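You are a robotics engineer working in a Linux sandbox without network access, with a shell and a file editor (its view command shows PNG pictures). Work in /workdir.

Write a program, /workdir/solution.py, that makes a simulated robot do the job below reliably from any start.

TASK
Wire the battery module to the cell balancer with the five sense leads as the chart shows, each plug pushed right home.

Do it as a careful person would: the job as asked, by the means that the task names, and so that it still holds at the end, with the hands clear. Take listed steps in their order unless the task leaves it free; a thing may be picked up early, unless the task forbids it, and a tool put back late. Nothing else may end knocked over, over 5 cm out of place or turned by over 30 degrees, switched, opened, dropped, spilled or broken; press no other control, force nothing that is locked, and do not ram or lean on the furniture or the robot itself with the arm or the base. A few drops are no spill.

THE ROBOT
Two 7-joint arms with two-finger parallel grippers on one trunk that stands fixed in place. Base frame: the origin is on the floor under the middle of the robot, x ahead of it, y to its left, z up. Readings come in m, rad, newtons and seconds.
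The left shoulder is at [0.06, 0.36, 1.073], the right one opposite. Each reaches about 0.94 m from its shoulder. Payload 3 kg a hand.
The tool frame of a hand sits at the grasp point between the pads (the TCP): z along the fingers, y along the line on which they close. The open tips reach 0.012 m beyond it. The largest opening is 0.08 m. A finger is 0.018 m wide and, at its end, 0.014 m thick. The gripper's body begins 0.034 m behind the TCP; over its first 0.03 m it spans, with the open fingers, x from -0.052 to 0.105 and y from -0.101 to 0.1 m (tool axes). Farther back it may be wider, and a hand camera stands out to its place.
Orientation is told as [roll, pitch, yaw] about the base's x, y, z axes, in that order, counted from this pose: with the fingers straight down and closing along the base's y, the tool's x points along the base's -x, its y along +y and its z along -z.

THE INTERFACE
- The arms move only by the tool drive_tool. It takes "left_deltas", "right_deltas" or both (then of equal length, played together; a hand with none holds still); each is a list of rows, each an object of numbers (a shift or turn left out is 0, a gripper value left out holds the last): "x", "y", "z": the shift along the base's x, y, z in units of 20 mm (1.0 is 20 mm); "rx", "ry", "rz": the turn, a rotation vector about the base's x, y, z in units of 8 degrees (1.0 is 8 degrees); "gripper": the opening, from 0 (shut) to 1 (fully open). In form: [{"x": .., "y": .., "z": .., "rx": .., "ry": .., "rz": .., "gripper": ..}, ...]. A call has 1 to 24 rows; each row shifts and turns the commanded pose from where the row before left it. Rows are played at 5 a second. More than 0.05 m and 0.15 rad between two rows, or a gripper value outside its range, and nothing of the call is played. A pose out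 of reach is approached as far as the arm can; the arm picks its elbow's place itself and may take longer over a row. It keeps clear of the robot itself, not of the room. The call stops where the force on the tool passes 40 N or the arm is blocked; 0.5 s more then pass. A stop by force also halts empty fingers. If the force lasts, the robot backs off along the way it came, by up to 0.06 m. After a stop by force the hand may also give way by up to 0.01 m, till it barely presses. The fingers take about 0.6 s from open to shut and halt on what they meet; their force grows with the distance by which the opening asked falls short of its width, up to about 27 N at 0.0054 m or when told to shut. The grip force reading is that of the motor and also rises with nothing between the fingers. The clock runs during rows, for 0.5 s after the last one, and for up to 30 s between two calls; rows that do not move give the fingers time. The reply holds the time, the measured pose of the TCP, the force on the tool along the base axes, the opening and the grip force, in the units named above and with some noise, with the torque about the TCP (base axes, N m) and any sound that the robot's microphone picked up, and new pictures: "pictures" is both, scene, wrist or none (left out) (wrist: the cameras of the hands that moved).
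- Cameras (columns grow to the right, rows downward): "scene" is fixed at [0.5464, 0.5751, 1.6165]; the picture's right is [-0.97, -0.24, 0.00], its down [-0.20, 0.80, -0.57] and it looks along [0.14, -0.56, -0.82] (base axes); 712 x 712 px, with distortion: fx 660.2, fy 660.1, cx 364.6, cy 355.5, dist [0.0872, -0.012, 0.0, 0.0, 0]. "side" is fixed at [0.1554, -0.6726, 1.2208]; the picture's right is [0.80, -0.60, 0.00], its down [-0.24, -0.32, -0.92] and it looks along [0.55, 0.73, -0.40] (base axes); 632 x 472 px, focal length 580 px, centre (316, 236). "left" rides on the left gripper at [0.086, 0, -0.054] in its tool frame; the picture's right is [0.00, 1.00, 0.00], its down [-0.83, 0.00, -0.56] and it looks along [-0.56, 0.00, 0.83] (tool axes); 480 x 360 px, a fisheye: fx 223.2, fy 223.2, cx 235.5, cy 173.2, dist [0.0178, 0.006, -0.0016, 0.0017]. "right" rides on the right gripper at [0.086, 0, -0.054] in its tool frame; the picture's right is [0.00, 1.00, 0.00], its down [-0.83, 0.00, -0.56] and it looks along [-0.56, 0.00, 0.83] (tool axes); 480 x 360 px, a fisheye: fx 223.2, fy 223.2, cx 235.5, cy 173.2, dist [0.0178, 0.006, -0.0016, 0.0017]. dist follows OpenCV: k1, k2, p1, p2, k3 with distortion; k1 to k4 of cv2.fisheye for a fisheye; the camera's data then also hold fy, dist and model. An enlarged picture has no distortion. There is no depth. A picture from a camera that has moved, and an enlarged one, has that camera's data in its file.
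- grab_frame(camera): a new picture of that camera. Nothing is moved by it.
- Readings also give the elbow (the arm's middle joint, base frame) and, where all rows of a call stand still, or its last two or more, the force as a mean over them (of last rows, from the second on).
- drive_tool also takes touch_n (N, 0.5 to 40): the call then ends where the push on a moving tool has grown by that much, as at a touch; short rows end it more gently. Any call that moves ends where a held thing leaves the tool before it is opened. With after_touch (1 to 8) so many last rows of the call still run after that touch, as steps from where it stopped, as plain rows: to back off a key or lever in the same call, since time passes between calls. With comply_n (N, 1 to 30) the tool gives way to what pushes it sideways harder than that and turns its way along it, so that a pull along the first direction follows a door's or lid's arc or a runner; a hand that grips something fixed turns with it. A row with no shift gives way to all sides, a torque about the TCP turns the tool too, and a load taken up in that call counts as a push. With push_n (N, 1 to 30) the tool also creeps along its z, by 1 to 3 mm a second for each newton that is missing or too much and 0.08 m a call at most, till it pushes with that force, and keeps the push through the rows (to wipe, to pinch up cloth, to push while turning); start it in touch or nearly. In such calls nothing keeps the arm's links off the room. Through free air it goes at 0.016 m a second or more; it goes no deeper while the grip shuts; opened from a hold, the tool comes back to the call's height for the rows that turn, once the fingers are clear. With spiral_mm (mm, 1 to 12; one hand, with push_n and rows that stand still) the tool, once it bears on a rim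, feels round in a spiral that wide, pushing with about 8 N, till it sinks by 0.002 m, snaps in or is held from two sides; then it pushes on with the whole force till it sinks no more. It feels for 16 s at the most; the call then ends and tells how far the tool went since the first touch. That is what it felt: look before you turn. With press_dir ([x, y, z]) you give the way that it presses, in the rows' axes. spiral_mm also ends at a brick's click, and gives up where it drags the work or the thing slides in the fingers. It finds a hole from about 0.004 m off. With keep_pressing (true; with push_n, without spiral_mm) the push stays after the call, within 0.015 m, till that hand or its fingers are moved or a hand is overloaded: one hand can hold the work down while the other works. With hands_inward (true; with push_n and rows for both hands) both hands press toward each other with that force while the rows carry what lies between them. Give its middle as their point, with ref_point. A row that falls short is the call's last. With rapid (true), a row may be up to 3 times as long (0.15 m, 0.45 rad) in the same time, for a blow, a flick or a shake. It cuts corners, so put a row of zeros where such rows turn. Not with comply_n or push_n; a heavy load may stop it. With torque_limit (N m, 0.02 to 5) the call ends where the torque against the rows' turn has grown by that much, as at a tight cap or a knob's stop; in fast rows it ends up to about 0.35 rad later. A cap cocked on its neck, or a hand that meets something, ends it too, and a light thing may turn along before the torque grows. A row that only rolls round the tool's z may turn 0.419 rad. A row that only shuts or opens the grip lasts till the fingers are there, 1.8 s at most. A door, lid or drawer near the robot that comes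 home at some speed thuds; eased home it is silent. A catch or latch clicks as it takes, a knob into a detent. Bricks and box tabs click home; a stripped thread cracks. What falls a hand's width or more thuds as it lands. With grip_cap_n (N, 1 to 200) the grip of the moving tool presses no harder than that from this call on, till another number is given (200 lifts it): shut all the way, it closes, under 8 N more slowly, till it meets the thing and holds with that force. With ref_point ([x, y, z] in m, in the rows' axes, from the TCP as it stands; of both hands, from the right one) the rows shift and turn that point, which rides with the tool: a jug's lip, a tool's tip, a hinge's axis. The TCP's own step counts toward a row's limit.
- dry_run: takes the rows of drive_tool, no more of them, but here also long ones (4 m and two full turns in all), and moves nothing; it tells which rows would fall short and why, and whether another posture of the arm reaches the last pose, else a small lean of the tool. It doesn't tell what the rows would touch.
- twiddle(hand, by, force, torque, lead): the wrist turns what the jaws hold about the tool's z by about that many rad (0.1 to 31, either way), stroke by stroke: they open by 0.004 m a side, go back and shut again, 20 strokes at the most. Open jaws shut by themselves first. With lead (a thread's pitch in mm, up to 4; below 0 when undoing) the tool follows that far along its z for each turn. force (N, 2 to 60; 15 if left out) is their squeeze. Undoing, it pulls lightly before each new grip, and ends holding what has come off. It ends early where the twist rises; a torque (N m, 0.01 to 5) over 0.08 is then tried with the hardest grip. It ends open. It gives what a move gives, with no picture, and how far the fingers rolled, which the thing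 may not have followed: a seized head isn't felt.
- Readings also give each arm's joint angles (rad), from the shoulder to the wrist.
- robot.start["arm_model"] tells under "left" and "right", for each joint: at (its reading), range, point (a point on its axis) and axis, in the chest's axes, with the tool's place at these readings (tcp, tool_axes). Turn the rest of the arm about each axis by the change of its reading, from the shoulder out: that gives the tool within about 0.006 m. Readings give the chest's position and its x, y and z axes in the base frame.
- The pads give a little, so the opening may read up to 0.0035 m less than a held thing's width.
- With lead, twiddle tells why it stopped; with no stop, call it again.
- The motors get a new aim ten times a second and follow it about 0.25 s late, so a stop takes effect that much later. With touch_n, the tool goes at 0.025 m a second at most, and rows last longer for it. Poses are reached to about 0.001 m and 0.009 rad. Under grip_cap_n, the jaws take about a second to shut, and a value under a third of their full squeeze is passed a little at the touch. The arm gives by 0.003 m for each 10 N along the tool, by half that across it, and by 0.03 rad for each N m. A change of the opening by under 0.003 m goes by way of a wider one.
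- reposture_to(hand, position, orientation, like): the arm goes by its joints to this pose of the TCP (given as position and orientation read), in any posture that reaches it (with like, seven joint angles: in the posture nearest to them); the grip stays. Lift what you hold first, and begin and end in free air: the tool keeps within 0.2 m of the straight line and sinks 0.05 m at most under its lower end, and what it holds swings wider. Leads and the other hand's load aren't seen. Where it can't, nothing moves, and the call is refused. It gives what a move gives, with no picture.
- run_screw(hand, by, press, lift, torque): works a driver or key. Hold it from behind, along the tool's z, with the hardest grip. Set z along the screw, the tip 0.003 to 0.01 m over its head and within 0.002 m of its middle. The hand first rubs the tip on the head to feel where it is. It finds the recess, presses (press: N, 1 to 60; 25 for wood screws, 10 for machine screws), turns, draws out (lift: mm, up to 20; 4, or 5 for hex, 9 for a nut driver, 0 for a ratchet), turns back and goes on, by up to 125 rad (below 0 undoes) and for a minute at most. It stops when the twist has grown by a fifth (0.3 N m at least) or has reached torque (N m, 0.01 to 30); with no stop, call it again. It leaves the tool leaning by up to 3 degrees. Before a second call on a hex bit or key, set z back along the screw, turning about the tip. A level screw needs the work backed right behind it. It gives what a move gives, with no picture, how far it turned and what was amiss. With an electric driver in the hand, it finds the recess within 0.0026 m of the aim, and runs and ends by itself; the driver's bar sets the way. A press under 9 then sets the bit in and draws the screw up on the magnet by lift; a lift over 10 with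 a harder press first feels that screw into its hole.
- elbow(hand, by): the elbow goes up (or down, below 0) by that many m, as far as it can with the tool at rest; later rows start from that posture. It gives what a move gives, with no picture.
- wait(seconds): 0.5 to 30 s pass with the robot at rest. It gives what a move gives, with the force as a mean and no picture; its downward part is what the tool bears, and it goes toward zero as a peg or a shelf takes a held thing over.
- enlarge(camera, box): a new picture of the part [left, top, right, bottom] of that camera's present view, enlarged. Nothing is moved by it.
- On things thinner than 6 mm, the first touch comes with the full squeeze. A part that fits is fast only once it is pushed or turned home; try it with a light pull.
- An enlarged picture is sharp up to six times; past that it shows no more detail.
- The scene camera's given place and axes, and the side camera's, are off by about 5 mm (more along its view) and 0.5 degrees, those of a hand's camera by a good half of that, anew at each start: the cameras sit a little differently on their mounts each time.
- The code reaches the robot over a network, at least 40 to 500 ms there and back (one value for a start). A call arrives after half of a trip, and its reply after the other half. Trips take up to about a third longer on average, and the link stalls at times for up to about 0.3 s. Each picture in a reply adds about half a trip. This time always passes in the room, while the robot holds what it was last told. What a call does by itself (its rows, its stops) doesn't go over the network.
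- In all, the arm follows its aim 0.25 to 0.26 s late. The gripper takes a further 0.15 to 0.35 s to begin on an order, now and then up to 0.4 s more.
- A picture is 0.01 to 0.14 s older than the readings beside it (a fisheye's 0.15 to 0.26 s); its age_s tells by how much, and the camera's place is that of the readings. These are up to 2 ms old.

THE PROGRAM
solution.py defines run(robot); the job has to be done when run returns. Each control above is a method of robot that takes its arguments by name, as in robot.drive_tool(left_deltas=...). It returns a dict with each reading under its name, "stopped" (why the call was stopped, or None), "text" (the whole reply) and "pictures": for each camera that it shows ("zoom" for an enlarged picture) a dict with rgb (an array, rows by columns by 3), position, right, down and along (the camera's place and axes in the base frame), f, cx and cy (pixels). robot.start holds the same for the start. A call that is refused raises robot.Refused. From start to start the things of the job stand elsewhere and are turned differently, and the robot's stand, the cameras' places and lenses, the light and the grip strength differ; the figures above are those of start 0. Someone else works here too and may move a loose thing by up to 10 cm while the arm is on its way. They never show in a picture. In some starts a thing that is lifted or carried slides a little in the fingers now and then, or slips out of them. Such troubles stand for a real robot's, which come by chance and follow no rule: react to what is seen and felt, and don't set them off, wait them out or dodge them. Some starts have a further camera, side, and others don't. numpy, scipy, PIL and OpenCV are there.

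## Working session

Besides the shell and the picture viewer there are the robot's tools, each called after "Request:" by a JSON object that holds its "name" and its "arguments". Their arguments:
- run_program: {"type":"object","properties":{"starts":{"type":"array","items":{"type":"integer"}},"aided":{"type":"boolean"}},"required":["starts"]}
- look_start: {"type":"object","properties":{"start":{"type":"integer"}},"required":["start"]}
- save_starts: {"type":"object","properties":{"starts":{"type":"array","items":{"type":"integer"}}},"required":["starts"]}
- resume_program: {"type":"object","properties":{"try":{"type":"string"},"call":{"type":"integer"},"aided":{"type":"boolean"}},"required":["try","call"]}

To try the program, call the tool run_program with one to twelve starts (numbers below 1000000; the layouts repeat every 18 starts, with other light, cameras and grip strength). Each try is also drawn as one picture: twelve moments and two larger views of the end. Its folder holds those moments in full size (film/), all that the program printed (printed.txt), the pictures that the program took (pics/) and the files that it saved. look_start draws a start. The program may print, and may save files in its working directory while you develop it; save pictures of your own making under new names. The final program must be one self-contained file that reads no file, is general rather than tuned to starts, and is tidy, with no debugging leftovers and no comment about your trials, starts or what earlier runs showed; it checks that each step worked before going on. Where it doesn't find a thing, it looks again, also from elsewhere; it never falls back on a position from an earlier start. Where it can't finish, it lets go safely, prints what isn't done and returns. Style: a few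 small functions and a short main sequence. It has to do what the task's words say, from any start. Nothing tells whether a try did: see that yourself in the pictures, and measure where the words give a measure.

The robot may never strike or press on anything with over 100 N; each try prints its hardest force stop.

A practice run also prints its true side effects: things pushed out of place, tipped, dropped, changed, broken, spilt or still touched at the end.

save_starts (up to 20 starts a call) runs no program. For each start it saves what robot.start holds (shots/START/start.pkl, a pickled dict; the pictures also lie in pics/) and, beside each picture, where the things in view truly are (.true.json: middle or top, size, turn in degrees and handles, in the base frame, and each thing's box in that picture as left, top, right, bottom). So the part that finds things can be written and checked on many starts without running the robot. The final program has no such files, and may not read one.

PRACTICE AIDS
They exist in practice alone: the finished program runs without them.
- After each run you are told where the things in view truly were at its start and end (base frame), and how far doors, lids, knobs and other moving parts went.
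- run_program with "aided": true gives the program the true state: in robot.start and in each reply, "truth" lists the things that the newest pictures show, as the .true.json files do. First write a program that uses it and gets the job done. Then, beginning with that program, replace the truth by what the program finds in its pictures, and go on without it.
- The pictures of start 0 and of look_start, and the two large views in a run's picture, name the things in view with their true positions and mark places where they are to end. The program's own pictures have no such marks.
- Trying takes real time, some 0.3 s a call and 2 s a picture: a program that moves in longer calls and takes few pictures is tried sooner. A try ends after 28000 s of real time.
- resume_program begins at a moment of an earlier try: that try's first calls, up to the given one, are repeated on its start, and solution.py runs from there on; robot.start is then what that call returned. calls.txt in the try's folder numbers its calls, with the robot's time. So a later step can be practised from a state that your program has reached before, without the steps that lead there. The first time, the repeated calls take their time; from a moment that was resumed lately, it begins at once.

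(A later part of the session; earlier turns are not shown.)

```bash
cd /workdir && ls && cat mk.sh && wc -l src/*.py && cat src/a_base.py
```

```text
dev
mk.sh
pics
runs
shots
solution.py
src
src_v2
start0
view
#!/bin/bash
cd /workdir; cat src/*.py dev/devwrap.py dev/tail.py $1 > solution.py; python3 -c "import ast;ast.parse(open('solution.py').read())"
  237 src/a_base.py
   74 src/b_sockets.py
  229 src/c_plugs.py
  222 src/d_plan.py
  348 src/e_act.py
 1110 total
"""Wire the battery module to the cell balancer with the five sense leads.

A hand's place is written [x, y, z, yaw, tilt], angles in degrees. At yaw 0 the hand faces along +x
with its camera behind it; tilt swings the fingers from straight down toward the way it faces.
"""
from collections import Counter
from contextlib import suppress
from dataclasses import dataclass, field, replace
from functools import lru_cache
from itertools import product

import cv2
import numpy as np
from scipy import ndimage, optimize
from scipy.spatial.transform import Rotation

COLOURS = ('black', 'white', 'yellow', 'blue', 'red')
HANDS = ('left', 'right')
SIDE = {'left': 1, 'right': -1}
OTHER = {'left': 'right', 'right': 'left'}
SERVES = {'left': 'module', 'right': 'balancer'}
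SERVED_BY = {device: hand for hand, device in SERVES.items()}
LABEL = {'module': 'B', 'balancer': 'IN '}
UP = np.array([0.0, 0.0, 1.0])
DOWN = np.diag([-1.0, 1.0, -1.0])
CUBE = np.array([[x, y, z] for x in (-.5, .5) for y in (-.5, .5) for z in (-.5, .5)])

# Sizes of the parts (m)
PITCH, RING, SOCKET_HEIGHT = 0.040, 0.009, 0.050
BODY = np.array([0.030, 0.012, 0.014])     # a plug's body: length, width, height
PIN, ROUND, LEAD = 0.014, 0.0015, 0.545
SLEEVE = np.array([[x, r * np.cos(a), r * np.sin(a)] for x, r in ((-0.015, 0.0026), (-0.024, 0.0013))
                   for a in np.arange(6) * np.pi / 3])
MAT = np.array([0.78, 1.0, 0.77])          # the bench mat's colour in neutral light
SHAPES = {                                 # boxes round each device, from its middle socket (x leads into it)
    'module': [((0, -0.11, -0.05), (0.03, 0.11, 0.035)), ((0.03, -0.157, -0.05), (0.21, 0.157, 0.18)),
               ((0.02, -0.16, -0.05), (0.21, 0.16, -0.04)), ((0.09, -0.19, -0.05), (0.15, 0.19, -0.045))],
    'balancer': [((0, -0.11, -0.05), (0.14, 0.11, 0.035)), ((0.02, -0.08, 0), (0.14, 0.08, 0.05)),
                 ((0.04, -0.135, -0.05), (0.1, 0.135, -0.045))]}

# The grasp
TILT = 18.0
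BEHIND = 0.005                             # the TCP takes the body this far behind its middle
TIP_GAP = 0.0045                           # fingertips stop above leads that lie on the bench
OPENING = 0.022
STRAIGHT, ASKEW = 0.0145, 0.042            # the most that the opening reads with a plug held so
TWISTS = (0, 15, -15, 28, -28)             # the shutting fingers turn a plug straight by this much
PLUGGING = [(twist, TILT, -BEHIND) for twist in TWISTS]
CARRYING = PLUGGING + [(turn + twist, tilt, shift) for twist in TWISTS for shift in (0.004, 0.011)
                       for turn, tilt in ((0, 0), (0, -20), (0, -32), (180, 18), (180, 27), (0, -42))]
CARRYING += [(turn + twist, tilt, shift) for tilt in (18, 26) for twist in (52, -52, 62, -62)    # by two corners
             for turn, shift in ((0, -0.004), (180, 0.004))]

# The robot. A view is a hand's place from a middle socket: back, outward, up, yaw outward, tilt.
PANEL_VIEWS = ((0.1, 0.07, 0.095, -35, 18), (0.1, -0.035, 0.095, 25, 18), (0.09, 0.03, 0.19, 0, -3))
LOOKOUTS = ((0.18, 0.1, 0.14, 0, 10), (0.08, 0.02, 0.2, 0, -14), (0.15, 0.24, 0.15, -25, 0))
SHOULDER = np.array([0.06, 0.36, 1.073])
HAND_BOXES = [((-0.028, -0.101, -0.11), (0.028, 0.101, -0.034)), ((-0.052, -0.02, -0.08), (-0.028, 0.02, -0.04)),
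              ((0.03, -0.014, -0.068), (0.1, 0.014, -0.04)), ((-0.05, -0.05, -0.22), (0.05, 0.05, -0.11))]


class Trouble(Exception):
    """A step that did not work."""


def heading(yaw):
    return np.array([np.cos(np.radians(yaw)), np.sin(np.radians(yaw)), 0.0])


def frame(yaw, rise=0.0):
    """Axes (as columns) of a thing that points along yaw, its nose raised by rise."""
    (c, s, _), (level, up, _) = heading(yaw), heading(rise)
    return np.array([[c * level, -s, -c * up], [s * level, c, -s * up], [up, 0, level]])


def wrap(angle):
    return (angle + 180) % 360 - 180


@dataclass
class Solid:
    """An upright box between two corners, which are given from an origin and along a yaw."""
    origin: np.ndarray
    yaw: float
    low: tuple
    high: tuple

    def local(self, points):
        return (points - self.origin) @ frame(self.yaw)

    def distance(self, points):
        beyond = np.maximum(self.low - self.local(points), self.local(points) - self.high)
        return np.linalg.norm(beyond.clip(0), axis=-1) + beyond.max(-1).clip(max=0)

    def hides(self, eye, points, pad=0.003):
        eye, rays = self.local(eye), self.local(points) - self.local(eye) + 1e-12
        near, far = (np.subtract(self.low, pad) - eye) / rays, (np.add(self.high, pad) - eye) / rays
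        return np.minimum(near, far).max(-1).clip(0) < np.maximum(near, far).min(-1).clip(max=1)


# ---------------------------------------------------------------- cameras

def project(pic, points):
    """Pixels at which points of the base frame appear."""
    x, y, z = np.moveaxis((points - pic['position']) @ pic['axes'], -1, 0)
    if pic.get('model') == 'fisheye':
        r = np.hypot(x, y) + 1e-12
        t = np.arctan2(r, z)
        scale = t * np.polyval([*pic['dist'][::-1], 1], t * t) / r
    else:
        scale = 1 / np.maximum(z, 1e-3)
    return np.stack([pic['cx'] + pic['f'] * x * scale, pic['cy'] + pic.get('fy', pic['f']) * y * scale], -1)


def sample(pic, image, points):
    """Values of an image at the pixels where the points appear (0 outside it)."""
    uv = project(pic, points).astype(np.float32)
    flat = cv2.remap(image, uv.reshape(len(uv), -1, 2), None, cv2.INTER_LINEAR)
    return flat.reshape(uv.shape[:-1] + image.shape[2:])


def remounted(pic, error):
    """The picture's camera, put right by a mounting error (shift and turn in its own axes)."""
    return {**pic, 'position': pic['position'] + pic['axes'] @ error[:3],
            'axes': pic['axes'] @ Rotation.from_rotvec(error[3:]).as_matrix()}


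def with_axes(pic):
    return {**pic, 'axes': np.column_stack([pic['right'], pic['down'], pic['along']])}


# ---------------------------------------------------------------- the robot

class Rig:
    """The robot, its newest readings and what is known of its hand cameras."""

    def __init__(self, robot):
        self.robot, self.now, self.heard = robot, robot.start, []
        self.error = {hand: np.zeros(6) for hand in HANDS}
        self.aim = {hand: self.pose(hand) for hand in HANDS}
        self.mount = {}
        for hand in HANDS:
            pic, (position, axes) = with_axes(robot.start['pictures'][hand]), self.pose(hand)
            self.mount[hand] = {**pic, 'position': (pic['position'] - position) @ axes, 'axes': axes.T @ pic['axes']}

    def pose(self, hand):
        turn = Rotation.from_euler('xyz', self.now[hand + '_orientation']).as_matrix()
        return np.array(self.now[hand + '_position']), turn @ DOWN

    def place(self, hand):
        position, axes = self.pose(hand)
        yaw, _, pitch = Rotation.from_matrix(axes @ DOWN).as_euler('ZXY', degrees=True)
        return np.array([*position, yaw, -pitch])

    def width(self, hand):
        return self.now[hand + '_gripper_width']

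    def holds_plug(self, hand, widest=STRAIGHT):
        return self.now[hand + '_gripper_force'] > 12 and 0.009 < self.width(hand) < widest

    def drive(self, rows, **options):
        self.now = self.robot.drive_tool(**{hand + '_deltas': r for hand, r in rows.items()}, **options)
        self.heard += [line for line in self.now['text'].split('\n') if line.startswith('heard')]
        if self.now['stopped'] or 'push_n' in options:
            self.aim.update({hand: self.pose(hand) for hand in rows})
        return self.now['stopped']

    def rows(self, hand, route, step):
        """Rows that take the hand from where it is through the places of the route."""
        (position, axes), start, rows = self.aim[hand], self.place(hand), []
        for goal in np.array(route, float):
            way = goal - start
            if rows and not way.any():
                continue
            count = int(np.ceil(max(np.linalg.norm(way[:3]) / step, np.linalg.norm(way[3:]) / 8.2, 1)))
            for at in np.linspace(start, goal, count + 1)[1:]:
                new = frame(*at[3:]) @ DOWN
                turn = Rotation.from_matrix(new @ axes.T).as_rotvec(degrees=True)
                rows.append(dict(zip(('x', 'y', 'z', 'rx', 'ry', 'rz'),
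                                     np.r_[(at[:3] - position) / 0.02, turn / 8].tolist())))
                position, axes = at[:3], new
            start = goal
        self.aim[hand] = position, axes
        return rows

    def move(self, routes, opening=None, step=0.045, rest=0, **options):
        """Play a route for each hand named, then rest for some rows. Returns why it stopped, or None."""
        rows = {hand: self.rows(hand, route, step) for hand, route in routes.items()}
        count = max(map(len, rows.values())) + rest
        for own in rows.values():
            own += [{} for _ in range(count - len(own))]
            if opening is not None:
                own[0]['gripper'] = opening / 0.08
        for first in range(0, count, 24):
            stopped = self.drive({hand: own[first:first + 24] for hand, own in rows.items()}, **options)
            if stopped:
                return stopped
        for hand in routes:
            if np.linalg.norm(self.aim[hand][0] - self.pose(hand)[0]) > 0.004:
                self.aim[hand] = self.pose(hand)
        return None

    def go(self, hand, *route, **options):
        """Move one hand through free air and make sure that it got there."""
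        stopped = self.move({hand: route}, **options)
        miss = self.place(hand) - route[-1]
        if stopped or np.linalg.norm(miss[:3]) > 0.015 or max(abs(wrap(miss[3:]))) > 4:
            raise Trouble(f'the {hand} hand did not reach its place ({stopped})')

    def settle(self, hand, place):
        """Close what is left of the way to a place."""
        for _ in range(2):
            miss = self.place(hand) - place
            if np.linalg.norm(miss[:3]) > 0.0012 or max(abs(wrap(miss[3:]))) > 1:
                self.aim[hand] = self.pose(hand)
                self.go(hand, place, rest=1)

    def grip(self, hand, opening, **options):
        self.drive({hand: [{'gripper': opening / 0.08}]}, **options)

    def look(self, hand, points=None, margin=0.0):
        """A picture by the hand's camera; with points, one enlarged round them by a margin (m)."""
        if points is None:
            pic = self.robot.grab_frame(camera=hand)['pictures'][hand]
        else:
            (position, axes), mount = self.pose(hand), self.mount[hand]
            camera = remounted({**mount, 'position': position + axes @ mount['position'],
                                'axes': axes @ mount['axes']}, self.error[hand])
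            uv = project(camera, np.reshape(points, (-1, 3)))
            pad = margin * camera['f'] / np.linalg.norm(np.reshape(points, (-1, 3))[0] - camera['position'])
            size = np.array(mount['rgb'].shape[1::-1])
            low = np.clip(uv.min(0) - pad, 0, size - 40)
            high = np.clip(uv.max(0) + pad, low + 40, size)
            pic = self.robot.enlarge(camera=hand, box=[int(v) for v in (*low, *high)])['pictures']['zoom']
        return remounted(with_axes(pic), self.error[hand])
```

```bash
cd /workdir && cat src/d_plan.py
```

```text
# ---------------------------------------------------------------- what is known of the bench

@dataclass
class Bench:
    """Each hand measures the panels that it serves, for each arm has small errors of its own."""
    panels: dict = field(default_factory=dict)      # (hand, device): Panel
    chart: list = field(default_factory=list)       # the colour for each socket number
    home: set = field(default_factory=set)          # (device, number) of the plugs that are in
    loose: list = field(default_factory=list)       # the plugs that were seen lying about
    ends: dict = field(default_factory=dict)        # (device, number): the loose plug meant for it
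    last: dict = field(default_factory=dict)        # (device, number): where that plug was last seen
    views: list = field(default_factory=list)
    tries: Counter = field(default_factory=Counter)     # (action, socket): how often it was begun
    failed: Counter = field(default_factory=Counter)    # (colour, hand, style of grasp): how often it failed

    def panel(self, device, hand=None):
        return self.panels.get((hand, device)) or self.panels[SERVED_BY[device], device]

    def top(self, hand):
        return self.panel(SERVES[hand]).centre[2] - SOCKET_HEIGHT

    @property
    def front(self):
        """The x of the panels' faces."""
        return min(self.panel(device).sockets[:, 0].min() for device in SHAPES)

    @property
    def middle(self):
        """The y halfway between the devices."""
        return np.mean([self.panel(device).centre[1] for device in SHAPES])

    @property
    def devices(self):
        return [Solid(self.panel(d).centre, self.panel(d).yaw, *box) for d in SHAPES for box in SHAPES[d]]

    def solids(self, columns=False):
        """The devices and the plugs that are in; as columns, these also fill the room under them."""
        low, high = (-0.043, -0.007, -0.05 if columns else -0.007), (0, 0.007, 0.007)
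        return self.devices + [Solid(self.panel(d).socket(n), self.panel(d).yaw, low, high) for d, n in self.home]

    def shows(self, name, points):
        """How far each point on the bench was seen to have a lead's colour, or to be bare mat (0 to 1)."""
        return np.max([sample(pic, pic['maps'][name], points) for pic in self.views], 0)


# ---------------------------------------------------------------- planning

@dataclass
class Grasp:
    """A hand's place at a plug, and how far the hand is turned from the plug."""
    hand: str
    place: np.ndarray
    opening: float
    turn: float
    style: tuple


@lru_cache
def hand_points(opening):
    """Points on the fingers and on the rest of the hand, in the tool's axes."""
    def skin(low, high, step):
        grid = np.stack(np.meshgrid(*(np.linspace(a, b, int((b - a) / step) + 2) for a, b in zip(low, high))), -1)
        return grid[((grid == low) | (grid == high)).any(-1)]

    finger = np.vstack([skin((-0.009, 0, -0.006), (0.009, 0.014, 0.012), 0.004),
                        skin((-0.01, 0, -0.034), (0.01, 0.024, -0.006), 0.008)]) + [0, opening / 2, 0]
    return np.vstack([finger, finger * [1, -1, 1], *(skin(*box, 0.012) for box in HAND_BOXES)])


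def clearance(place, opening, solids):
    points = place[:3] + hand_points(opening) @ (frame(*place[3:]) @ DOWN).T
    return min((solid.distance(points).min() for solid in solids), default=1.0)


def in_reach(hand, place, spare=0.01):
    """Whether the arm gets there without being stretched straight or winding its wrist to the stop."""
    fingers = frame(*place[3:]) @ -UP
    arm = place[:3] - 0.21 * fingers - SHOULDER * [1, SIDE[hand], 1]
    along = arm @ fingers
    stretch = np.hypot(np.linalg.norm(arm - along * fingers) - 0.088, along)
    wrist = SIDE[hand] * (place[3] - np.degrees(np.arctan2(arm[1], arm[0])))
    return stretch < 0.72 - spare and -170 < wrist < 143 - place[4] / 2


def usual_hold(place, roll=0):
    """The plug as it should lie in the fingers of a hand at that place."""
    at_tcp = Plug('', place[:3], place[3], place[4] - TILT, roll)
    return replace(at_tcp, centre=at_tcp.at([BEHIND, 0, BODY[2] / 2 - grasp_height(TILT)]))


def socket_place(panel, number, gap, hold=None):
    """The hand's place with the plug's pin on the socket's axis and its body this far from the panel.

    hold is a place of the hand and the plug as it was seen in the fingers there.
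    """
    place, plug = hold or (np.zeros(5), usual_hold(np.zeros(5)))
    tilt = np.clip(place[4] - plug.rise, 9, 26)
    pin = (plug.at([BODY[0] / 2 + PIN, 0, 0]) - place[:3]) @ frame(*place[3:])
    tcp = panel.socket(number) - (gap - PIN) * heading(panel.yaw) - frame(panel.yaw, tilt) @ pin
    return np.array([*tcp, panel.yaw, tilt])


def grasp_height(tilt):
    """The TCP's height over the bench when the fingertips leave their gap."""
    return TIP_GAP + np.array([0.012, 0.009]) @ abs(heading(tilt)[:2])


def grasps(bench, plug, hand, styles):
    """The ways, of those styles (twist, tilt, shift), in which the hand can come down on the plug."""
    fixed = bench.solids(columns=True)
    others = [Solid(other.centre, other.yaw, (-0.026, -0.006, -0.05), (0.024, 0.006, 0.007))
              for other in bench.loose if 0.011 < np.linalg.norm(other.centre - plug.centre) < 0.15]
    width = max(BODY[1:] @ abs(heading(plug.roll)[:2]), BODY[1])
    for style in sorted(styles, key=lambda style: bench.failed[plug.colour, hand, style]):
        twist, tilt, shift = style
        turn = 180 * round(twist / 180)
        level, askew, _ = abs(heading(twist - turn))
        cornerwise = askew > 0.6
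        opening = round(min((width + 0.024 * askew) / level + 0.01, 0.05), 3)
        yaw = plug.yaw + twist
        tcp = plug.at([shift, 0, grasp_height(tilt) - BODY[2] / 2])
        tcp += np.tan(np.radians(tilt)) * 0.01 * (heading(plug.yaw + turn) - heading(yaw))
        tilt = np.clip(tilt + np.clip(plug.rise, -10, 10) * heading(twist)[0], -42, 28)
        height = max(tcp[2] - 0.003, bench.top(hand) + grasp_height(tilt)) - 0.002 * cornerwise
        place = np.array([*tcp[:2], height, wrap(yaw), tilt])
        if (in_reach(hand, place) and clearance(place, opening, fixed) > 0.004
                and clearance(place, opening, others) > 0):
            yield Grasp(hand, place, opening, twist, style)


def hands_for(bench, device, number):
    """The hands that can work at a socket."""
    return [hand for hand in (SERVED_BY[device], OTHER[SERVED_BY[device]]) if (hand, device) in bench.panels
            and in_reach(hand, socket_place(bench.panel(device), number, 0), 0.025)]


def direct_grasp(bench, plug, socket):
    """A grasp from which the plug can go straight into its socket, or None."""
    return next((grasp for hand in hands_for(bench, *socket) for grasp in grasps(bench, plug, hand, PLUGGING)), None)


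def any_grasp(bench, plug):
    """A grasp that is good for carrying, or None."""
    hands = sorted(HANDS, key=lambda hand: -SIDE[hand] * plug.centre[1])
    return next((grasp for hand in hands for grasp in grasps(bench, plug, hand, CARRYING)), None)


def open_ends(bench):
    """The loose plug meant for each empty socket, as far as it has been seen."""
    ends = {}
    for number, colour in enumerate(bench.chart):
        empty = [(device, number) for device in SHAPES if (device, number) not in bench.home]
        plugs = sorted((plug for plug in bench.loose if plug.colour == colour), key=lambda plug: plug.mismatch)
        plugs = sorted(plugs[:len(empty)], key=lambda plug: -plug.centre[1])
        if len(plugs) == 1 and plugs[0].centre[1] < bench.middle:
            empty.reverse()
        ends.update(zip(empty, plugs))
    return ends


def mate(socket):
    """The socket for the other end of the lead."""
    return SERVES[OTHER[SERVED_BY[socket[0]]]], socket[1]


def far_end(bench, socket):
    """Where the other end of a socket's lead is. One that was never seen is taken to lie under its socket."""
    device, number = mate(socket)
    at = bench.panel(device).socket(number)
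    if (device, number) in bench.home:
        return at - [0.06, 0, 0]
    return bench.last.get((device, number), at - [0.015, 0, SOCKET_HEIGHT])


def distance_to_line(point, a, b):
    share = np.clip((point - a)[:2] @ (b - a)[:2] / ((b - a)[:2] @ (b - a)[:2] + 1e-9), 0, 1)
    return np.linalg.norm((a + share * (b - a) - point)[:2])


def free_spot(bench, socket, grasp, anchor, tug=0.0):
    """A place for the hand at which the held plug comes to lie on bare mat, ready to be plugged in, with its
    lead stretched out from the anchor (which is drawn along by tug) and not across other plugs."""
    hand, (_, tilt, shift), spots = grasp.hand, grasp.style, []
    span, longest = (0.4, 0.45) if mate(socket) in bench.home else (LEAD - 0.01 + tug, LEAD + 0.15)
    patch = np.stack(np.mgrid[-0.04:0.031:0.005, -0.03:0.031:0.004, 0:1], -1).reshape(-1, 3) * [1, 1, 0]
    weight = np.exp(-(patch[:, 0] / 0.025) ** 2 - (patch[:, 1] / 0.015) ** 2)
    for out, aside, turn in product(np.arange(0.124, 0.21, 0.008), np.arange(0.2, longest, 0.015), (0, 20, 40)):
        centre = np.array([bench.front - out, anchor[1] + SIDE[SERVED_BY[socket[0]]] * aside, bench.top(hand)])
        chord = np.degrees(np.arctan2(*(centre - anchor)[1::-1]))
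        plug = Plug('', centre + BODY[2] / 2 * UP, np.sign(chord) * (min(abs(chord), 95) - turn))
        place = np.array([*plug.at([shift, 0, grasp_height(tilt) - BODY[2] / 2]), wrap(plug.yaw + grasp.turn), tilt])
        if in_reach(hand, place):
            clutter = 1 - np.average(bench.shows('mat', plug.at(patch - BODY[2] / 2 * UP)), weights=weight)
            off_bench = 1 - bench.shows('mat', centre - [0.05, 0, 0] + patch * [0.1, 2, 0]).max()
            crowding = sum(max(0, 0.06 - np.linalg.norm(other.centre - centre))
                           + max(0, 0.02 - distance_to_line(other.centre, centre, anchor)) for other in bench.loose)
            slack = span - np.linalg.norm(centre - anchor)
            cost = 3 * clutter + 2 * off_bench + 30 * crowding + max(15 * slack, -8 * slack) + turn / 80
            spots.append((cost, plug, place))
    hands = hands_for(bench, *socket)
    for _, plug, place in sorted(spots, key=lambda spot: spot[0]):
        if (clearance(place, OPENING, bench.solids()) > 0.005 and any(
                in_reach(hand, again.place, 0.025) for hand in hands for again in grasps(bench, plug, hand, PLUGGING[:1]))):
            return place
    raise Trouble('there is no place to lay the plug')


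def haul_route(bench, grasp, far):
    """Places, high over the bench, that draw the far plug away from the devices; and where it then lies."""
    side, goal = np.sign(grasp.place[1] - far[1]), min(bench.front - 0.1, far[0] - 0.03)
    for span in np.arange(0.22, 0.45, 0.03):
        end, x = far[:2].copy(), goal - 0.12
        tcp = np.array([x, end[1] + side * np.sqrt(max(span ** 2 - (end[0] - x) ** 2, 0))])
        route = [tcp.copy()]
        while end[0] > goal:
            tcp[1] += side * 0.005
            end = tcp + (end - tcp) * min(1, span / np.linalg.norm(end - tcp))
        height = bench.top(grasp.hand) + np.sqrt((LEAD - 0.03) ** 2 - span ** 2)
        route = [np.array([*at, height, wrap(side * 70 + grasp.turn), min(grasp.place[4], 0)]) for at in route + [tcp]]
        if all(in_reach(grasp.hand, place, 0.025) for place in route):
            return route, np.array([*end, far[2]])
    raise Trouble('the lead cannot be drawn out')
```

```bash
cd /workdir && cat src/e_act.py
```

```text
# ---------------------------------------------------------------- moving about

def raised(place, by):
    return place + [0, 0, by, 0, 0]


def travel(rig, bench, hand, goal, first=(), **options):
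    """Go to a place over the leads, if need be by the lane before the devices; the other hand makes room."""
    lane, height = bench.front - 0.13, bench.top(hand) + 0.1
    start, end = np.array(first[-1] if first else rig.place(hand)), np.array(goal)
    start[2], end[2] = max(start[2], height), max(end[2], height)
    route = [start, end]
    if min(clearance(at, OPENING, bench.solids()) for at in np.linspace(start, end, 12)[1:-1]) < 0.012:
        route[1:1] = [np.r_[min(at[0], lane), at[1:]] for at in route]
    aside = rig.place(OTHER[hand])
    if SIDE[hand] * (goal[1] - aside[1]) < 0.3:
        rig.go(OTHER[hand], [min(aside[0], lane - 0.05), goal[1] - SIDE[hand] * 0.36, *aside[2:]])
    rig.go(hand, *first, *route, goal, **options)


def lookout(bench, hand, view=LOOKOUTS[0]):
    back, out, up, yaw, tilt = view
    return np.array([*bench.panel(SERVES[hand]).centre + [-back, SIDE[hand] * out, up], SIDE[hand] * yaw, tilt])


def survey(rig, bench):
    """Both hands look over their halves of the bench for loose plugs; from elsewhere too, if one is missing."""
    bench.views, sightings = [], []
    for view in LOOKOUTS:
        for hand in HANDS:
            if np.linalg.norm(rig.place(hand)[:3] - lookout(bench, hand, view)[:3]) > 0.01:
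                with suppress(Trouble):
                    travel(rig, bench, hand, lookout(bench, hand, view), rest=1)
        for hand in HANDS:
            pic = coloured(rig.look(hand))
            middle = np.array([bench.front - 0.06, pic['position'][1], bench.top(hand)])
            sightings += [(np.linalg.norm(plug.centre - pic['position']), plug)
                          for plug in find_plugs(pic, middle, (0.44, 0.7), bench.solids())]
            bench.views.append(pic)
        bench.loose = []
        for _, plug in sorted(sightings, key=lambda sighting: sighting[0]):
            if all(other.colour != plug.colour or np.linalg.norm(other.centre - plug.centre) > 0.03
                   for other in bench.loose):
                bench.loose.append(plug)
        bench.ends = open_ends(bench)
        if sum(plug.mismatch < 0.22 for plug in bench.ends.values()) + len(bench.home) == 10:
            break
    bench.last.update({socket: plug.centre for socket, plug in bench.ends.items()})


# ---------------------------------------------------------------- measuring the devices

def measure_panels(rig, bench, devices):
    """Each hand named views its device from three sides, which also tells how its camera is mounted.
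    Returns whether the views agree."""
    pics, mismatches = {hand: [] for hand in devices}, []
    for back, out, up, yaw, tilt in PANEL_VIEWS:
        rig.move({hand: [[*bench.panel(device).centre + [-back, SIDE[hand] * out, up], SIDE[hand] * yaw, tilt]]
                  for hand, device in devices.items()}, rest=2)
        for hand, device in devices.items():
            rig.error[hand] = np.zeros(6)
            pics[hand].append(rig.look(hand, bench.panel(device).sockets, 0.025))
    for hand, device in devices.items():
        bench.panels[hand, device], rig.error[hand], mismatch = fit_panel(pics[hand], device, bench.panel(device))
        mismatches.append(mismatch)
    return max(mismatches) < 0.3


def locate_devices(rig, bench):
    """Find and measure both rows of sockets. Where the right hand falls short, the left one helps out."""
    for x, y in (0.59, 0.12), (0.55, 0.25), (0.55, -0.02):
        rig.move({hand: [[x, y + SIDE[hand] * 0.2, 0.93, 0, 10]] for hand in HANDS}, rest=1, opening=OPENING)
        bench.panels = {(hand, device): find_panel(rig.look(hand), device) for hand, device in SERVES.items()}
        if not all(bench.panels.values()) or not measure_panels(rig, bench, SERVES):
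            continue
        if 'right' in hands_for(bench, 'balancer', 0):
            return
        rig.go('right', lookout(bench, 'right') - [0, 0.2, 0, 0, 0])
        if measure_panels(rig, bench, {'left': 'balancer'}):
            return
    raise Trouble('the sockets were not found')


def look_at_chart(rig, bench):
    x, y, z = bench.panel('balancer').centre
    for aside, up in (-0.03, 0.3), (-0.15, 0.34), (0.06, 0.38):
        travel(rig, bench, 'right', np.array([x - 0.16, y + aside, z + up, 0, 35]), rest=1)
        bench.chart = read_chart(rig.look('right', [x + 0.26, y, z + 0.11], 0.3))
        if bench.chart:
            return
    raise Trouble('the chart could not be read')


# ---------------------------------------------------------------- handling plugs

def check_held(rig, hand, widest=ASKEW):
    if not rig.holds_plug(hand, widest):
        raise Trouble('the plug is not in the fingers as it should be')


def look_closely(rig, bench, plug, grasp):
    """The plug as it is seen from two sides."""
    hand, above = grasp.hand, raised(grasp.place, 0.08)
    across = min((heading(above[3] + turn) for turn in (90, -90)), key=lambda way: way[0])
    pics = []
    for place in (above + [*0.06 * across + 0.03 * UP, 0, -8], above):
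        travel(rig, bench, hand, place, opening=grasp.opening, rest=2)
        pics.append(coloured(rig.look(hand, plug.centre, 0.06)))
    seen = pin_down(pics, plug, bench.top(hand), bench.solids())
    if seen is None:
        raise Trouble('the plug is no longer where it was')
    return seen


def pick(rig, bench, socket, grasp, styles):
    """Take the plug meant for a socket and lift it. Returns the grasp as made."""
    hand, plug = grasp.hand, bench.ends[socket]
    seen = look_closely(rig, bench, plug, grasp)
    if seen.cover > 0.06 and not any(colour == seen.colour for colour, _, _ in bench.failed):
        raise Trouble('a lead lies over the plug')
    bench.loose = [other for other in bench.loose if other is not plug]
    grasp = next(grasps(bench, seen, hand, [grasp.style, *styles]), None)
    if grasp is None:
        raise Trouble('there is no room for the hand at the plug')
    rig.go(hand, raised(grasp.place, 0.05), raised(grasp.place, 0.018), opening=grasp.opening, rest=1)
    rig.settle(hand, raised(grasp.place, 0.018))
    rig.move({hand: [grasp.place]}, touch_n=6)
    if rig.place(hand)[2] > grasp.place[2] + 0.004:
        raise Trouble('something lies under the fingers')
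    rig.grip(hand, 0)
    check_held(rig, hand)
    rig.go(hand, raised(grasp.place, 0.02), grasp.place + [*0.06 * UP - 0.012 * heading(seen.yaw), 0, 0])
    check_held(rig, hand)
    turn = 180 * round(grasp.turn / 180)
    askew = min(abs(grasp.turn - turn), np.interp(rig.width(hand), [0.013, 0.0256, 0.031], [0, 34, 62]))
    return replace(grasp, turn=turn + np.copysign(askew, grasp.turn - turn))


def lay_down(rig, bench, hand, place):
    travel(rig, bench, hand, raised(place, 0.02))
    check_held(rig, hand)
    rig.move({hand: [raised(place, 0.0005)]}, touch_n=4)
    let_go(rig, hand)


def let_go(rig, hand):
    rig.grip(hand, np.clip(rig.width(hand) + 0.011, OPENING, 0.05))
    rig.move({hand: [raised(rig.place(hand), 0.05)]})


def put_down(rig, bench, hand):
    """Lower whatever the hand still holds, away from the devices, and let go."""
    if rig.holds_plug(hand, ASKEW):
        x, y, z, yaw, tilt = rig.place(hand)
        x = min(x, bench.front - 0.13)
        rig.move({hand: [[x, y, z, yaw, tilt], [x, y, bench.top(hand) + grasp_height(tilt), yaw, tilt]]}, touch_n=5)
    let_go(rig, hand)


def shift(rig, bench, socket, grasp):
    """Move a plug to a spot where it can be taken for plugging; tug the far one clear of its neighbours."""
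    far = bench.ends.get(mate(socket))
    tug = 0.06 * bool(far and not near_devices(bench, far) and not direct_grasp(bench, far, mate(socket)))
    grasp = pick(rig, bench, socket, grasp, CARRYING)
    lay_down(rig, bench, grasp.hand, free_spot(bench, socket, grasp, far_end(bench, socket), tug))


def haul(rig, bench, socket, grasp):
    """Draw a hemmed-in plug away from the devices by the other end of its lead."""
    grasp = pick(rig, bench, socket, grasp, CARRYING)
    route, anchor = haul_route(bench, grasp, far_end(bench, socket))
    travel(rig, bench, grasp.hand, route[0])
    rig.go(grasp.hand, route[1], step=0.025)
    bench.loose = [other for other in bench.loose if other is not bench.ends.get(mate(socket))]
    lay_down(rig, bench, grasp.hand, free_spot(bench, socket, grasp, anchor))


def look_in_hand(rig, bench, hand, socket):
    """Tip the held plug toward the mat before its socket and see how it lies in the fingers."""
    panel = bench.panel(socket[0], hand)
    travel(rig, bench, hand, np.array([*panel.socket(socket[1]) + [-0.14, 0, 0.05], panel.yaw, -12]), rest=1)
    check_held(rig, hand, STRAIGHT)
    place = rig.place(hand)
    usual = usual_hold(place, 90 * (rig.width(hand) > 0.012))
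    return place, held_plug(rig.look(hand, usual.centre, 0.04), usual)


def press(rig, hand, panel, **options):
    """Push the held plug toward the panel. Tells whether it has snapped in."""
    rig.drive({hand: [{}] * (2 if options else 8)}, push_n=18, press_dir=heading(panel.yaw).tolist(), **options)
    return any('snap' in line for line in rig.heard)


def insert(rig, hand, panel, number, hold):
    """Feel the pin into its socket and push it home; if it binds, let it straighten in a slack grip."""
    rig.go(hand, raised(socket_place(panel, number, 0.04, hold), 0.03), socket_place(panel, number, 0.028, hold), rest=1)
    check_held(rig, hand)
    rig.heard.clear()
    home = press(rig, hand, panel, spiral_mm=5)
    gap = (socket_place(panel, number, 0, hold) - rig.place(hand))[:3] @ heading(panel.yaw)
    if not home and gap < 0.009:
        rig.grip(hand, 0, grip_cap_n=3)
        rig.move({hand: [socket_place(panel, number, gap - 0.001)]})
        rig.grip(hand, 0, grip_cap_n=200)
        home = press(rig, hand, panel, spiral_mm=2) or press(rig, hand, panel)
    if not home:
        rig.go(hand, rig.place(hand) - [*0.03 * heading(panel.yaw), 0, 0])
    return home


def plug_in(rig, bench, socket, grasp):
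    hand, (device, number) = grasp.hand, socket
    grasp = pick(rig, bench, socket, grasp, PLUGGING)
    for _ in range(2):
        if insert(rig, hand, bench.panel(device, hand), number, look_in_hand(rig, bench, hand, socket)):
            bench.home.add(socket)
            return let_go(rig, hand)
    lay_down(rig, bench, hand, free_spot(bench, socket, grasp, far_end(bench, socket)))
    raise Trouble('the plug did not go home')


def gaps(rig, bench, device):
    """How much farther than the others each plug of a device stands out, as seen from straight above."""
    hand, panel, found = SERVED_BY[device], bench.panel(device), {}
    travel(rig, bench, hand, np.array([*panel.centre + [-0.032, 0, 0.175], SIDE[hand] * 90, 0]), rest=2)
    pic = coloured(rig.look(hand, panel.sockets - [0.02, 0, 0], 0.04))
    for number in (n for d, n in bench.home if d == device):
        seated = Plug(bench.chart[number], panel.socket(number) - BODY[0] / 2 * heading(panel.yaw), panel.yaw)
        seen = best_fit([pic], [replace(seated, roll=roll) for roll in (0, 60, -60)],
                        [0.005, 0.001, 0.0002, 1, 1, 20], bench.devices, worst=0.42)
        found[device, number] = (seated.centre - seen.centre) @ heading(panel.yaw) if seen else PIN
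    usual = min(np.percentile(list(found.values()) or [0], 30), 0.003)
    return {socket: gap - usual for socket, gap in found.items()}


def doubtful_plugs(rig, bench, limit):
    return sorted(socket for device in SHAPES for socket, gap in gaps(rig, bench, device).items() if gap > limit)


def press_again(rig, bench, socket):
    """Take hold of a plug in its socket and push it home once more."""
    device, number = socket
    hand = hands_for(bench, device, number)[0]
    panel = bench.panel(device, hand)
    place = socket_place(panel, number, 0.002)
    travel(rig, bench, hand, raised(place, 0.03), opening=OPENING + 0.002, rest=1)
    rig.move({hand: [place]}, touch_n=6)
    rig.grip(hand, 0)
    if rig.holds_plug(hand):
        press(rig, hand, panel)
    else:
        bench.home.discard(socket)
    let_go(rig, hand)


# ---------------------------------------------------------------- the job

def plugging_cost(bench, socket):
    """Leads with a plug between the devices or near them go first, before other leads come to lie over it;
    of a lead's two ends, the one that does not drag the other."""
    plug, side = bench.ends[socket], SIDE[SERVED_BY[socket[0]]]
    at = bench.panel(socket[0]).socket(socket[1])
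    remote = [5 * SIDE[SERVED_BY[end[0]]] * (bench.ends[end].centre[1] - bench.middle) - 3 * bench.ends[end].centre[0]
              for end in (socket, mate(socket)) if end in bench.ends]
    others = [other for place, other in bench.ends.items() if place[0] == socket[0] and place != socket]
    ring = np.array([[0.024 * x, 0.014 * y, -0.005] for x, y, _ in map(heading, range(0, 360, 5))])
    touched = sum(bench.shows(plug.colour, other.at(ring)).max() > 0.7 for other in others)
    fenced = sum(side * (other.centre[1] - at[1]) < 0.03 for other in others)
    taut = max(0, np.linalg.norm(far_end(bench, socket) - at + [0.06, 0, 0]) - (LEAD - 0.07))
    return 0.8 * min(remote) + 0.2 * remote[0] + 0.6 * touched + 0.6 * fenced + min(30 * taut, 3)


def near_devices(bench, plug):
    """Whether it is the devices, or the plugs in them, that keep a hand from taking a plug for plugging."""
    return clearance(np.array([*plug.at([-BEHIND, 0, 0.011]), plug.yaw, TILT]), OPENING, bench.solids(True)) < 0.006


def next_step(bench):
    """What to do now, as (action, socket, grasp), or None. Plugs near the devices are freed first. Then
    leads are plugged in whose ends both lie ready; what is covered or was tried before waits."""
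    ends, steps = bench.ends, []
    direct = {socket: direct_grasp(bench, plug, socket) for socket, plug in ends.items()}
    carry = {socket: direct[socket] or any_grasp(bench, plug) for socket, plug in ends.items()}
    hemmed = {socket for socket, plug in ends.items() if not direct[socket] and near_devices(bench, plug)}
    for socket, plug in ends.items():
        far = mate(socket)
        if not carry[socket]:
            continue
        lost, x = far not in ends and far not in bench.home, far_end(bench, socket)[0]
        if lost or far in hemmed and not carry[far]:
            choices = [(haul, 20 if lost and x < bench.front - 0.08 else x + 0.015)]
        elif not direct[socket]:
            choices = [(shift, plug.centre[0] if socket in hemmed else 12)]
        else:
            choices = [] if far in bench.home or direct[far] else [(shift, 13)]
        if direct[socket]:
            choices.append((plug_in, plugging_cost(bench, socket) + (30 if choices else 7)))
        steps += [(cost + 4 * bench.tries[action, socket] + 10 * ramp(plug.cover, 0.02, 0.1), action, socket, carry[socket])
                  for action, cost in choices if bench.tries[action, socket] < 4]
    return min(steps, key=lambda step: step[0])[1:] if steps else None


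def wire_up(rig, bench):
    while len(bench.home) < 10 and sum(bench.tries.values()) < 40:
        survey(rig, bench)
        step = next_step(bench)
        if step is None:
            return
        action, socket, grasp = step
        bench.tries[action, socket] += 1
        try:
            action(rig, bench, socket, grasp)
        except Trouble as trouble:
            bench.failed[bench.chart[socket[1]], grasp.hand, grasp.style] += 1
            put_down(rig, bench, grasp.hand)


def check_and_mend(rig, bench):
    """Look at all plugs and see to those that may not be right home. Returns the sockets still in doubt."""
    doubts = doubtful_plugs(rig, bench, 0.0007)
    for _ in range(2):
        if doubts:
            for socket in doubts:
                press_again(rig, bench, socket)
            wire_up(rig, bench)
            doubts = doubtful_plugs(rig, bench, 0.0013)
    return doubts


def stand_clear(rig):
    for hand in HANDS:
        let_go(rig, hand)
        rig.move({hand: [[0.55, *rig.place(hand)[1:3], 0, 0]]})


def run(robot):
    rig, bench, doubts = Rig(robot), Bench(), []
    try:
        locate_devices(rig, bench)
        look_at_chart(rig, bench)
        wire_up(rig, bench)
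        doubts = check_and_mend(rig, bench)
    except (Trouble, robot.Refused) as trouble:
        print('Stopped:', trouble)
    stand_clear(rig)
    undone = [LABEL[device] + str(number) for device, number in product(SHAPES, range(5))
              if (device, number) not in bench.home or (device, number) in doubts]
    print('Not plugged right home: ' + ', '.join(undone) if undone else 'All five leads are plugged in.')
```

```bash
cd /workdir && cat dev/tail.py dev/devwrap.py dev/lg.sh; ls runs | tail -30; ls runs/017_start91 | head -30
```

```text
np.set_printoptions(precision=4, suppress=True, linewidth=200)
_run = run
def NOTE(*a): SPY.note('#', *(f'{x.colour}{(x.centre*1e3).round(1)} y{x.yaw:.1f} p{x.rise:.1f} r{x.roll:.0f} c{x.cover:.2f} m{x.mismatch:.2f}' if isinstance(x, Plug) else x for x in a))
def after(name):
    def deco(hook):
        f = globals()[name]
        def g(*a, **k):
            r = f(*a, **k); hook(r, *a, **k); return r
        globals()[name] = g
    return deco
@after('best_fit')
def _(r, *a, **k): NOTE('fit', r)
@after('pin_down')
def _(r, pics, plug, *a):
    NOTE('guess', plug)
    if SPY.truth: SPY.note('# true', [(x['centre'], x['yaw'], x.get('tilt')) for x in SPY.truth if 'plug' in x['name'] and plug.colour in x['name'] and np.linalg.norm(x['centre'] - plug.centre) < 0.1])
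@after('held_plug')
def _(seen, pic, usual):
    t = [(x['centre'], x.get('tilt')) for x in SPY.truth or [] if 'plug' in x['name'] and np.linalg.norm(x['centre'] - usual.centre) < 0.03]
    NOTE('held seen', ((seen.centre - usual.centre) @ frame(usual.yaw, usual.rise) * 1e3).round(1), round(seen.rise - usual.rise, 1),
         'true', [(((c - usual.at([0.002, 0, 0])) @ frame(usual.yaw, usual.rise) * 1e3).round(1), round(k - 90 - usual.rise, 1)) for c, k in t])
@after('measure_panels')
def _(r, rig, bench, devices):
    for hand, device in devices.items(): NOTE(hand, device, bench.panels[hand, device], rig.error[hand] * 1e3, int(r))
@after('haul_route')
def _(r, *a): NOTE('haul', *r)
@after('insert')
def _(r, rig, hand, panel, number, hold): NOTE('depth', (rig.place(hand) - socket_place(panel, number, 0, hold)) * [1e3, 1e3, 1e3, 1, 1], r)
@after('gaps')
def _(r, *a): NOTE('gaps', {s[0][0] + str(s[1]): round(float(g) * 1e3, 1) for s, g in sorted(r.items())})
@after('press_again')
def _(r, rig, bench, socket): NOTE('PRESSED', socket, socket in bench.home); SPY.count['press'] += 1
@after('next_step')
def _(r, bench):
    out = []
    for s, p in bench.ends.items():
        d = direct_grasp(bench, p, s)
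        out.append(f'{s[0][0]}{s[1]}({1e3 * (bench.front - p.centre[0]):.0f},{1e3 * (p.centre[1] - bench.panel(s[0]).socket(s[1])[1]):.0f},{p.yaw:.0f}){d.style[0] if d else "c" if any_grasp(bench, p) else "X"}{"h" * (not d and bool(near_devices(bench, p)))}{"" if p.cover < 0.02 else f"/{p.cover:.2f}"}')
    NOTE('ends', *out)
    if r: NOTE('STEP', r[1], r[0].__name__, r[2].hand, r[2].style); SPY.count[r[0].__name__] += 1
def _init(self, *a): Exception.__init__(self, *a); NOTE('TROUBLE', *a); SPY.count['trouble'] += 1
Trouble.__init__ = _init
def run(robot):
    global SPY
    SPY = Spy(robot)
    _run(SPY)
    print(dict(SPY.count))

import pickle, time
class Spy:
    """Development only: logs every call and keeps the pictures."""
    def __init__(s, robot):
        s._r = robot; s.start = robot.start; s.Refused = robot.Refused; s.n = 0; s.tag = ''; s.truth = None; s.last = robot.start
        s.count = Counter(); s.log = open('log.txt', 'w')
    def note(s, *a):
        s.log.write(' '.join(str(x) for x in a) + '\n'); s.log.flush()
    def __getattr__(s, name):
        f = getattr(s._r, name)
        def call(**kw):
            r = f(**kw); s.n += 1
            if 'left_position' in r: s.last = r
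            if r.get('pictures'): s.truth = r.get('truth')
            if r.get('pictures'):
                pickle.dump((r, s.last), open(f'p{s.n:03d}.pkl', 'wb')); s.note(s.n, name, kw.get('camera'), kw.get('box'))
            elif 'left_position' in r:
                hs = [h for h in HANDS if h + '_deltas' in kw] or HANDS
                extra = [l for l in r['text'].split('\n') if not l.startswith(('left', 'right', 'chest', 'time_s'))]
                for h in hs:
                    o = np.degrees(r[h + '_orientation']).round(1)
                    s.note(s.n, r['time_s'], name[:5], h[0], len(kw.get(h + '_deltas', [])), r[h + '_position'], o.tolist(), 'F', r[h + '_contact_force'], 'w', r[h + '_gripper_width'], 'q', np.round(r[h + '_joint angles'], 1).tolist(), *extra)
            else: s.note(s.n, name, r['text'].replace('\n', ' | '))
            return r
        return call
np.set_printoptions(precision=4, suppress=True, linewidth=200)
#!/bin/bash
# lg.sh run : the notes of a run, shortened
grep '^#' /workdir/runs/$1/log.txt | sed 's/^# //; s/np.float64//g; s/array//g; s/  */ /g' | grep -v '^guess\|Panel' | cut -c1-${2:-200}
014_start76
014_start77
014_start78
014_start80
014_start81
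014_start82
014_start83
015_start84
015_start85
015_start86
015_start87
015_start88
015_start89
015_start92
015_start94
015_start96
015_start98
016_start84
017_start100
017_start101
017_start103
017_start105
017_start110
017_start112
017_start90
017_start91
017_start93
017_start95
017_start97
017_start99
calls.txt
film
film.png
log.txt
p002.pkl
p003.pkl
p005.pkl
p006.pkl
p008.pkl
p009.pkl
p011.pkl
p012.pkl
p015.pkl
p017.pkl
p019.pkl
p022.pkl
p025.pkl
p026.pkl
p029.pkl
p031.pkl
p043.pkl
p044.pkl
p046.pkl
p048.pkl
p059.pkl
p060.pkl
p062.pkl
p064.pkl
p076.pkl
p077.pkl
```

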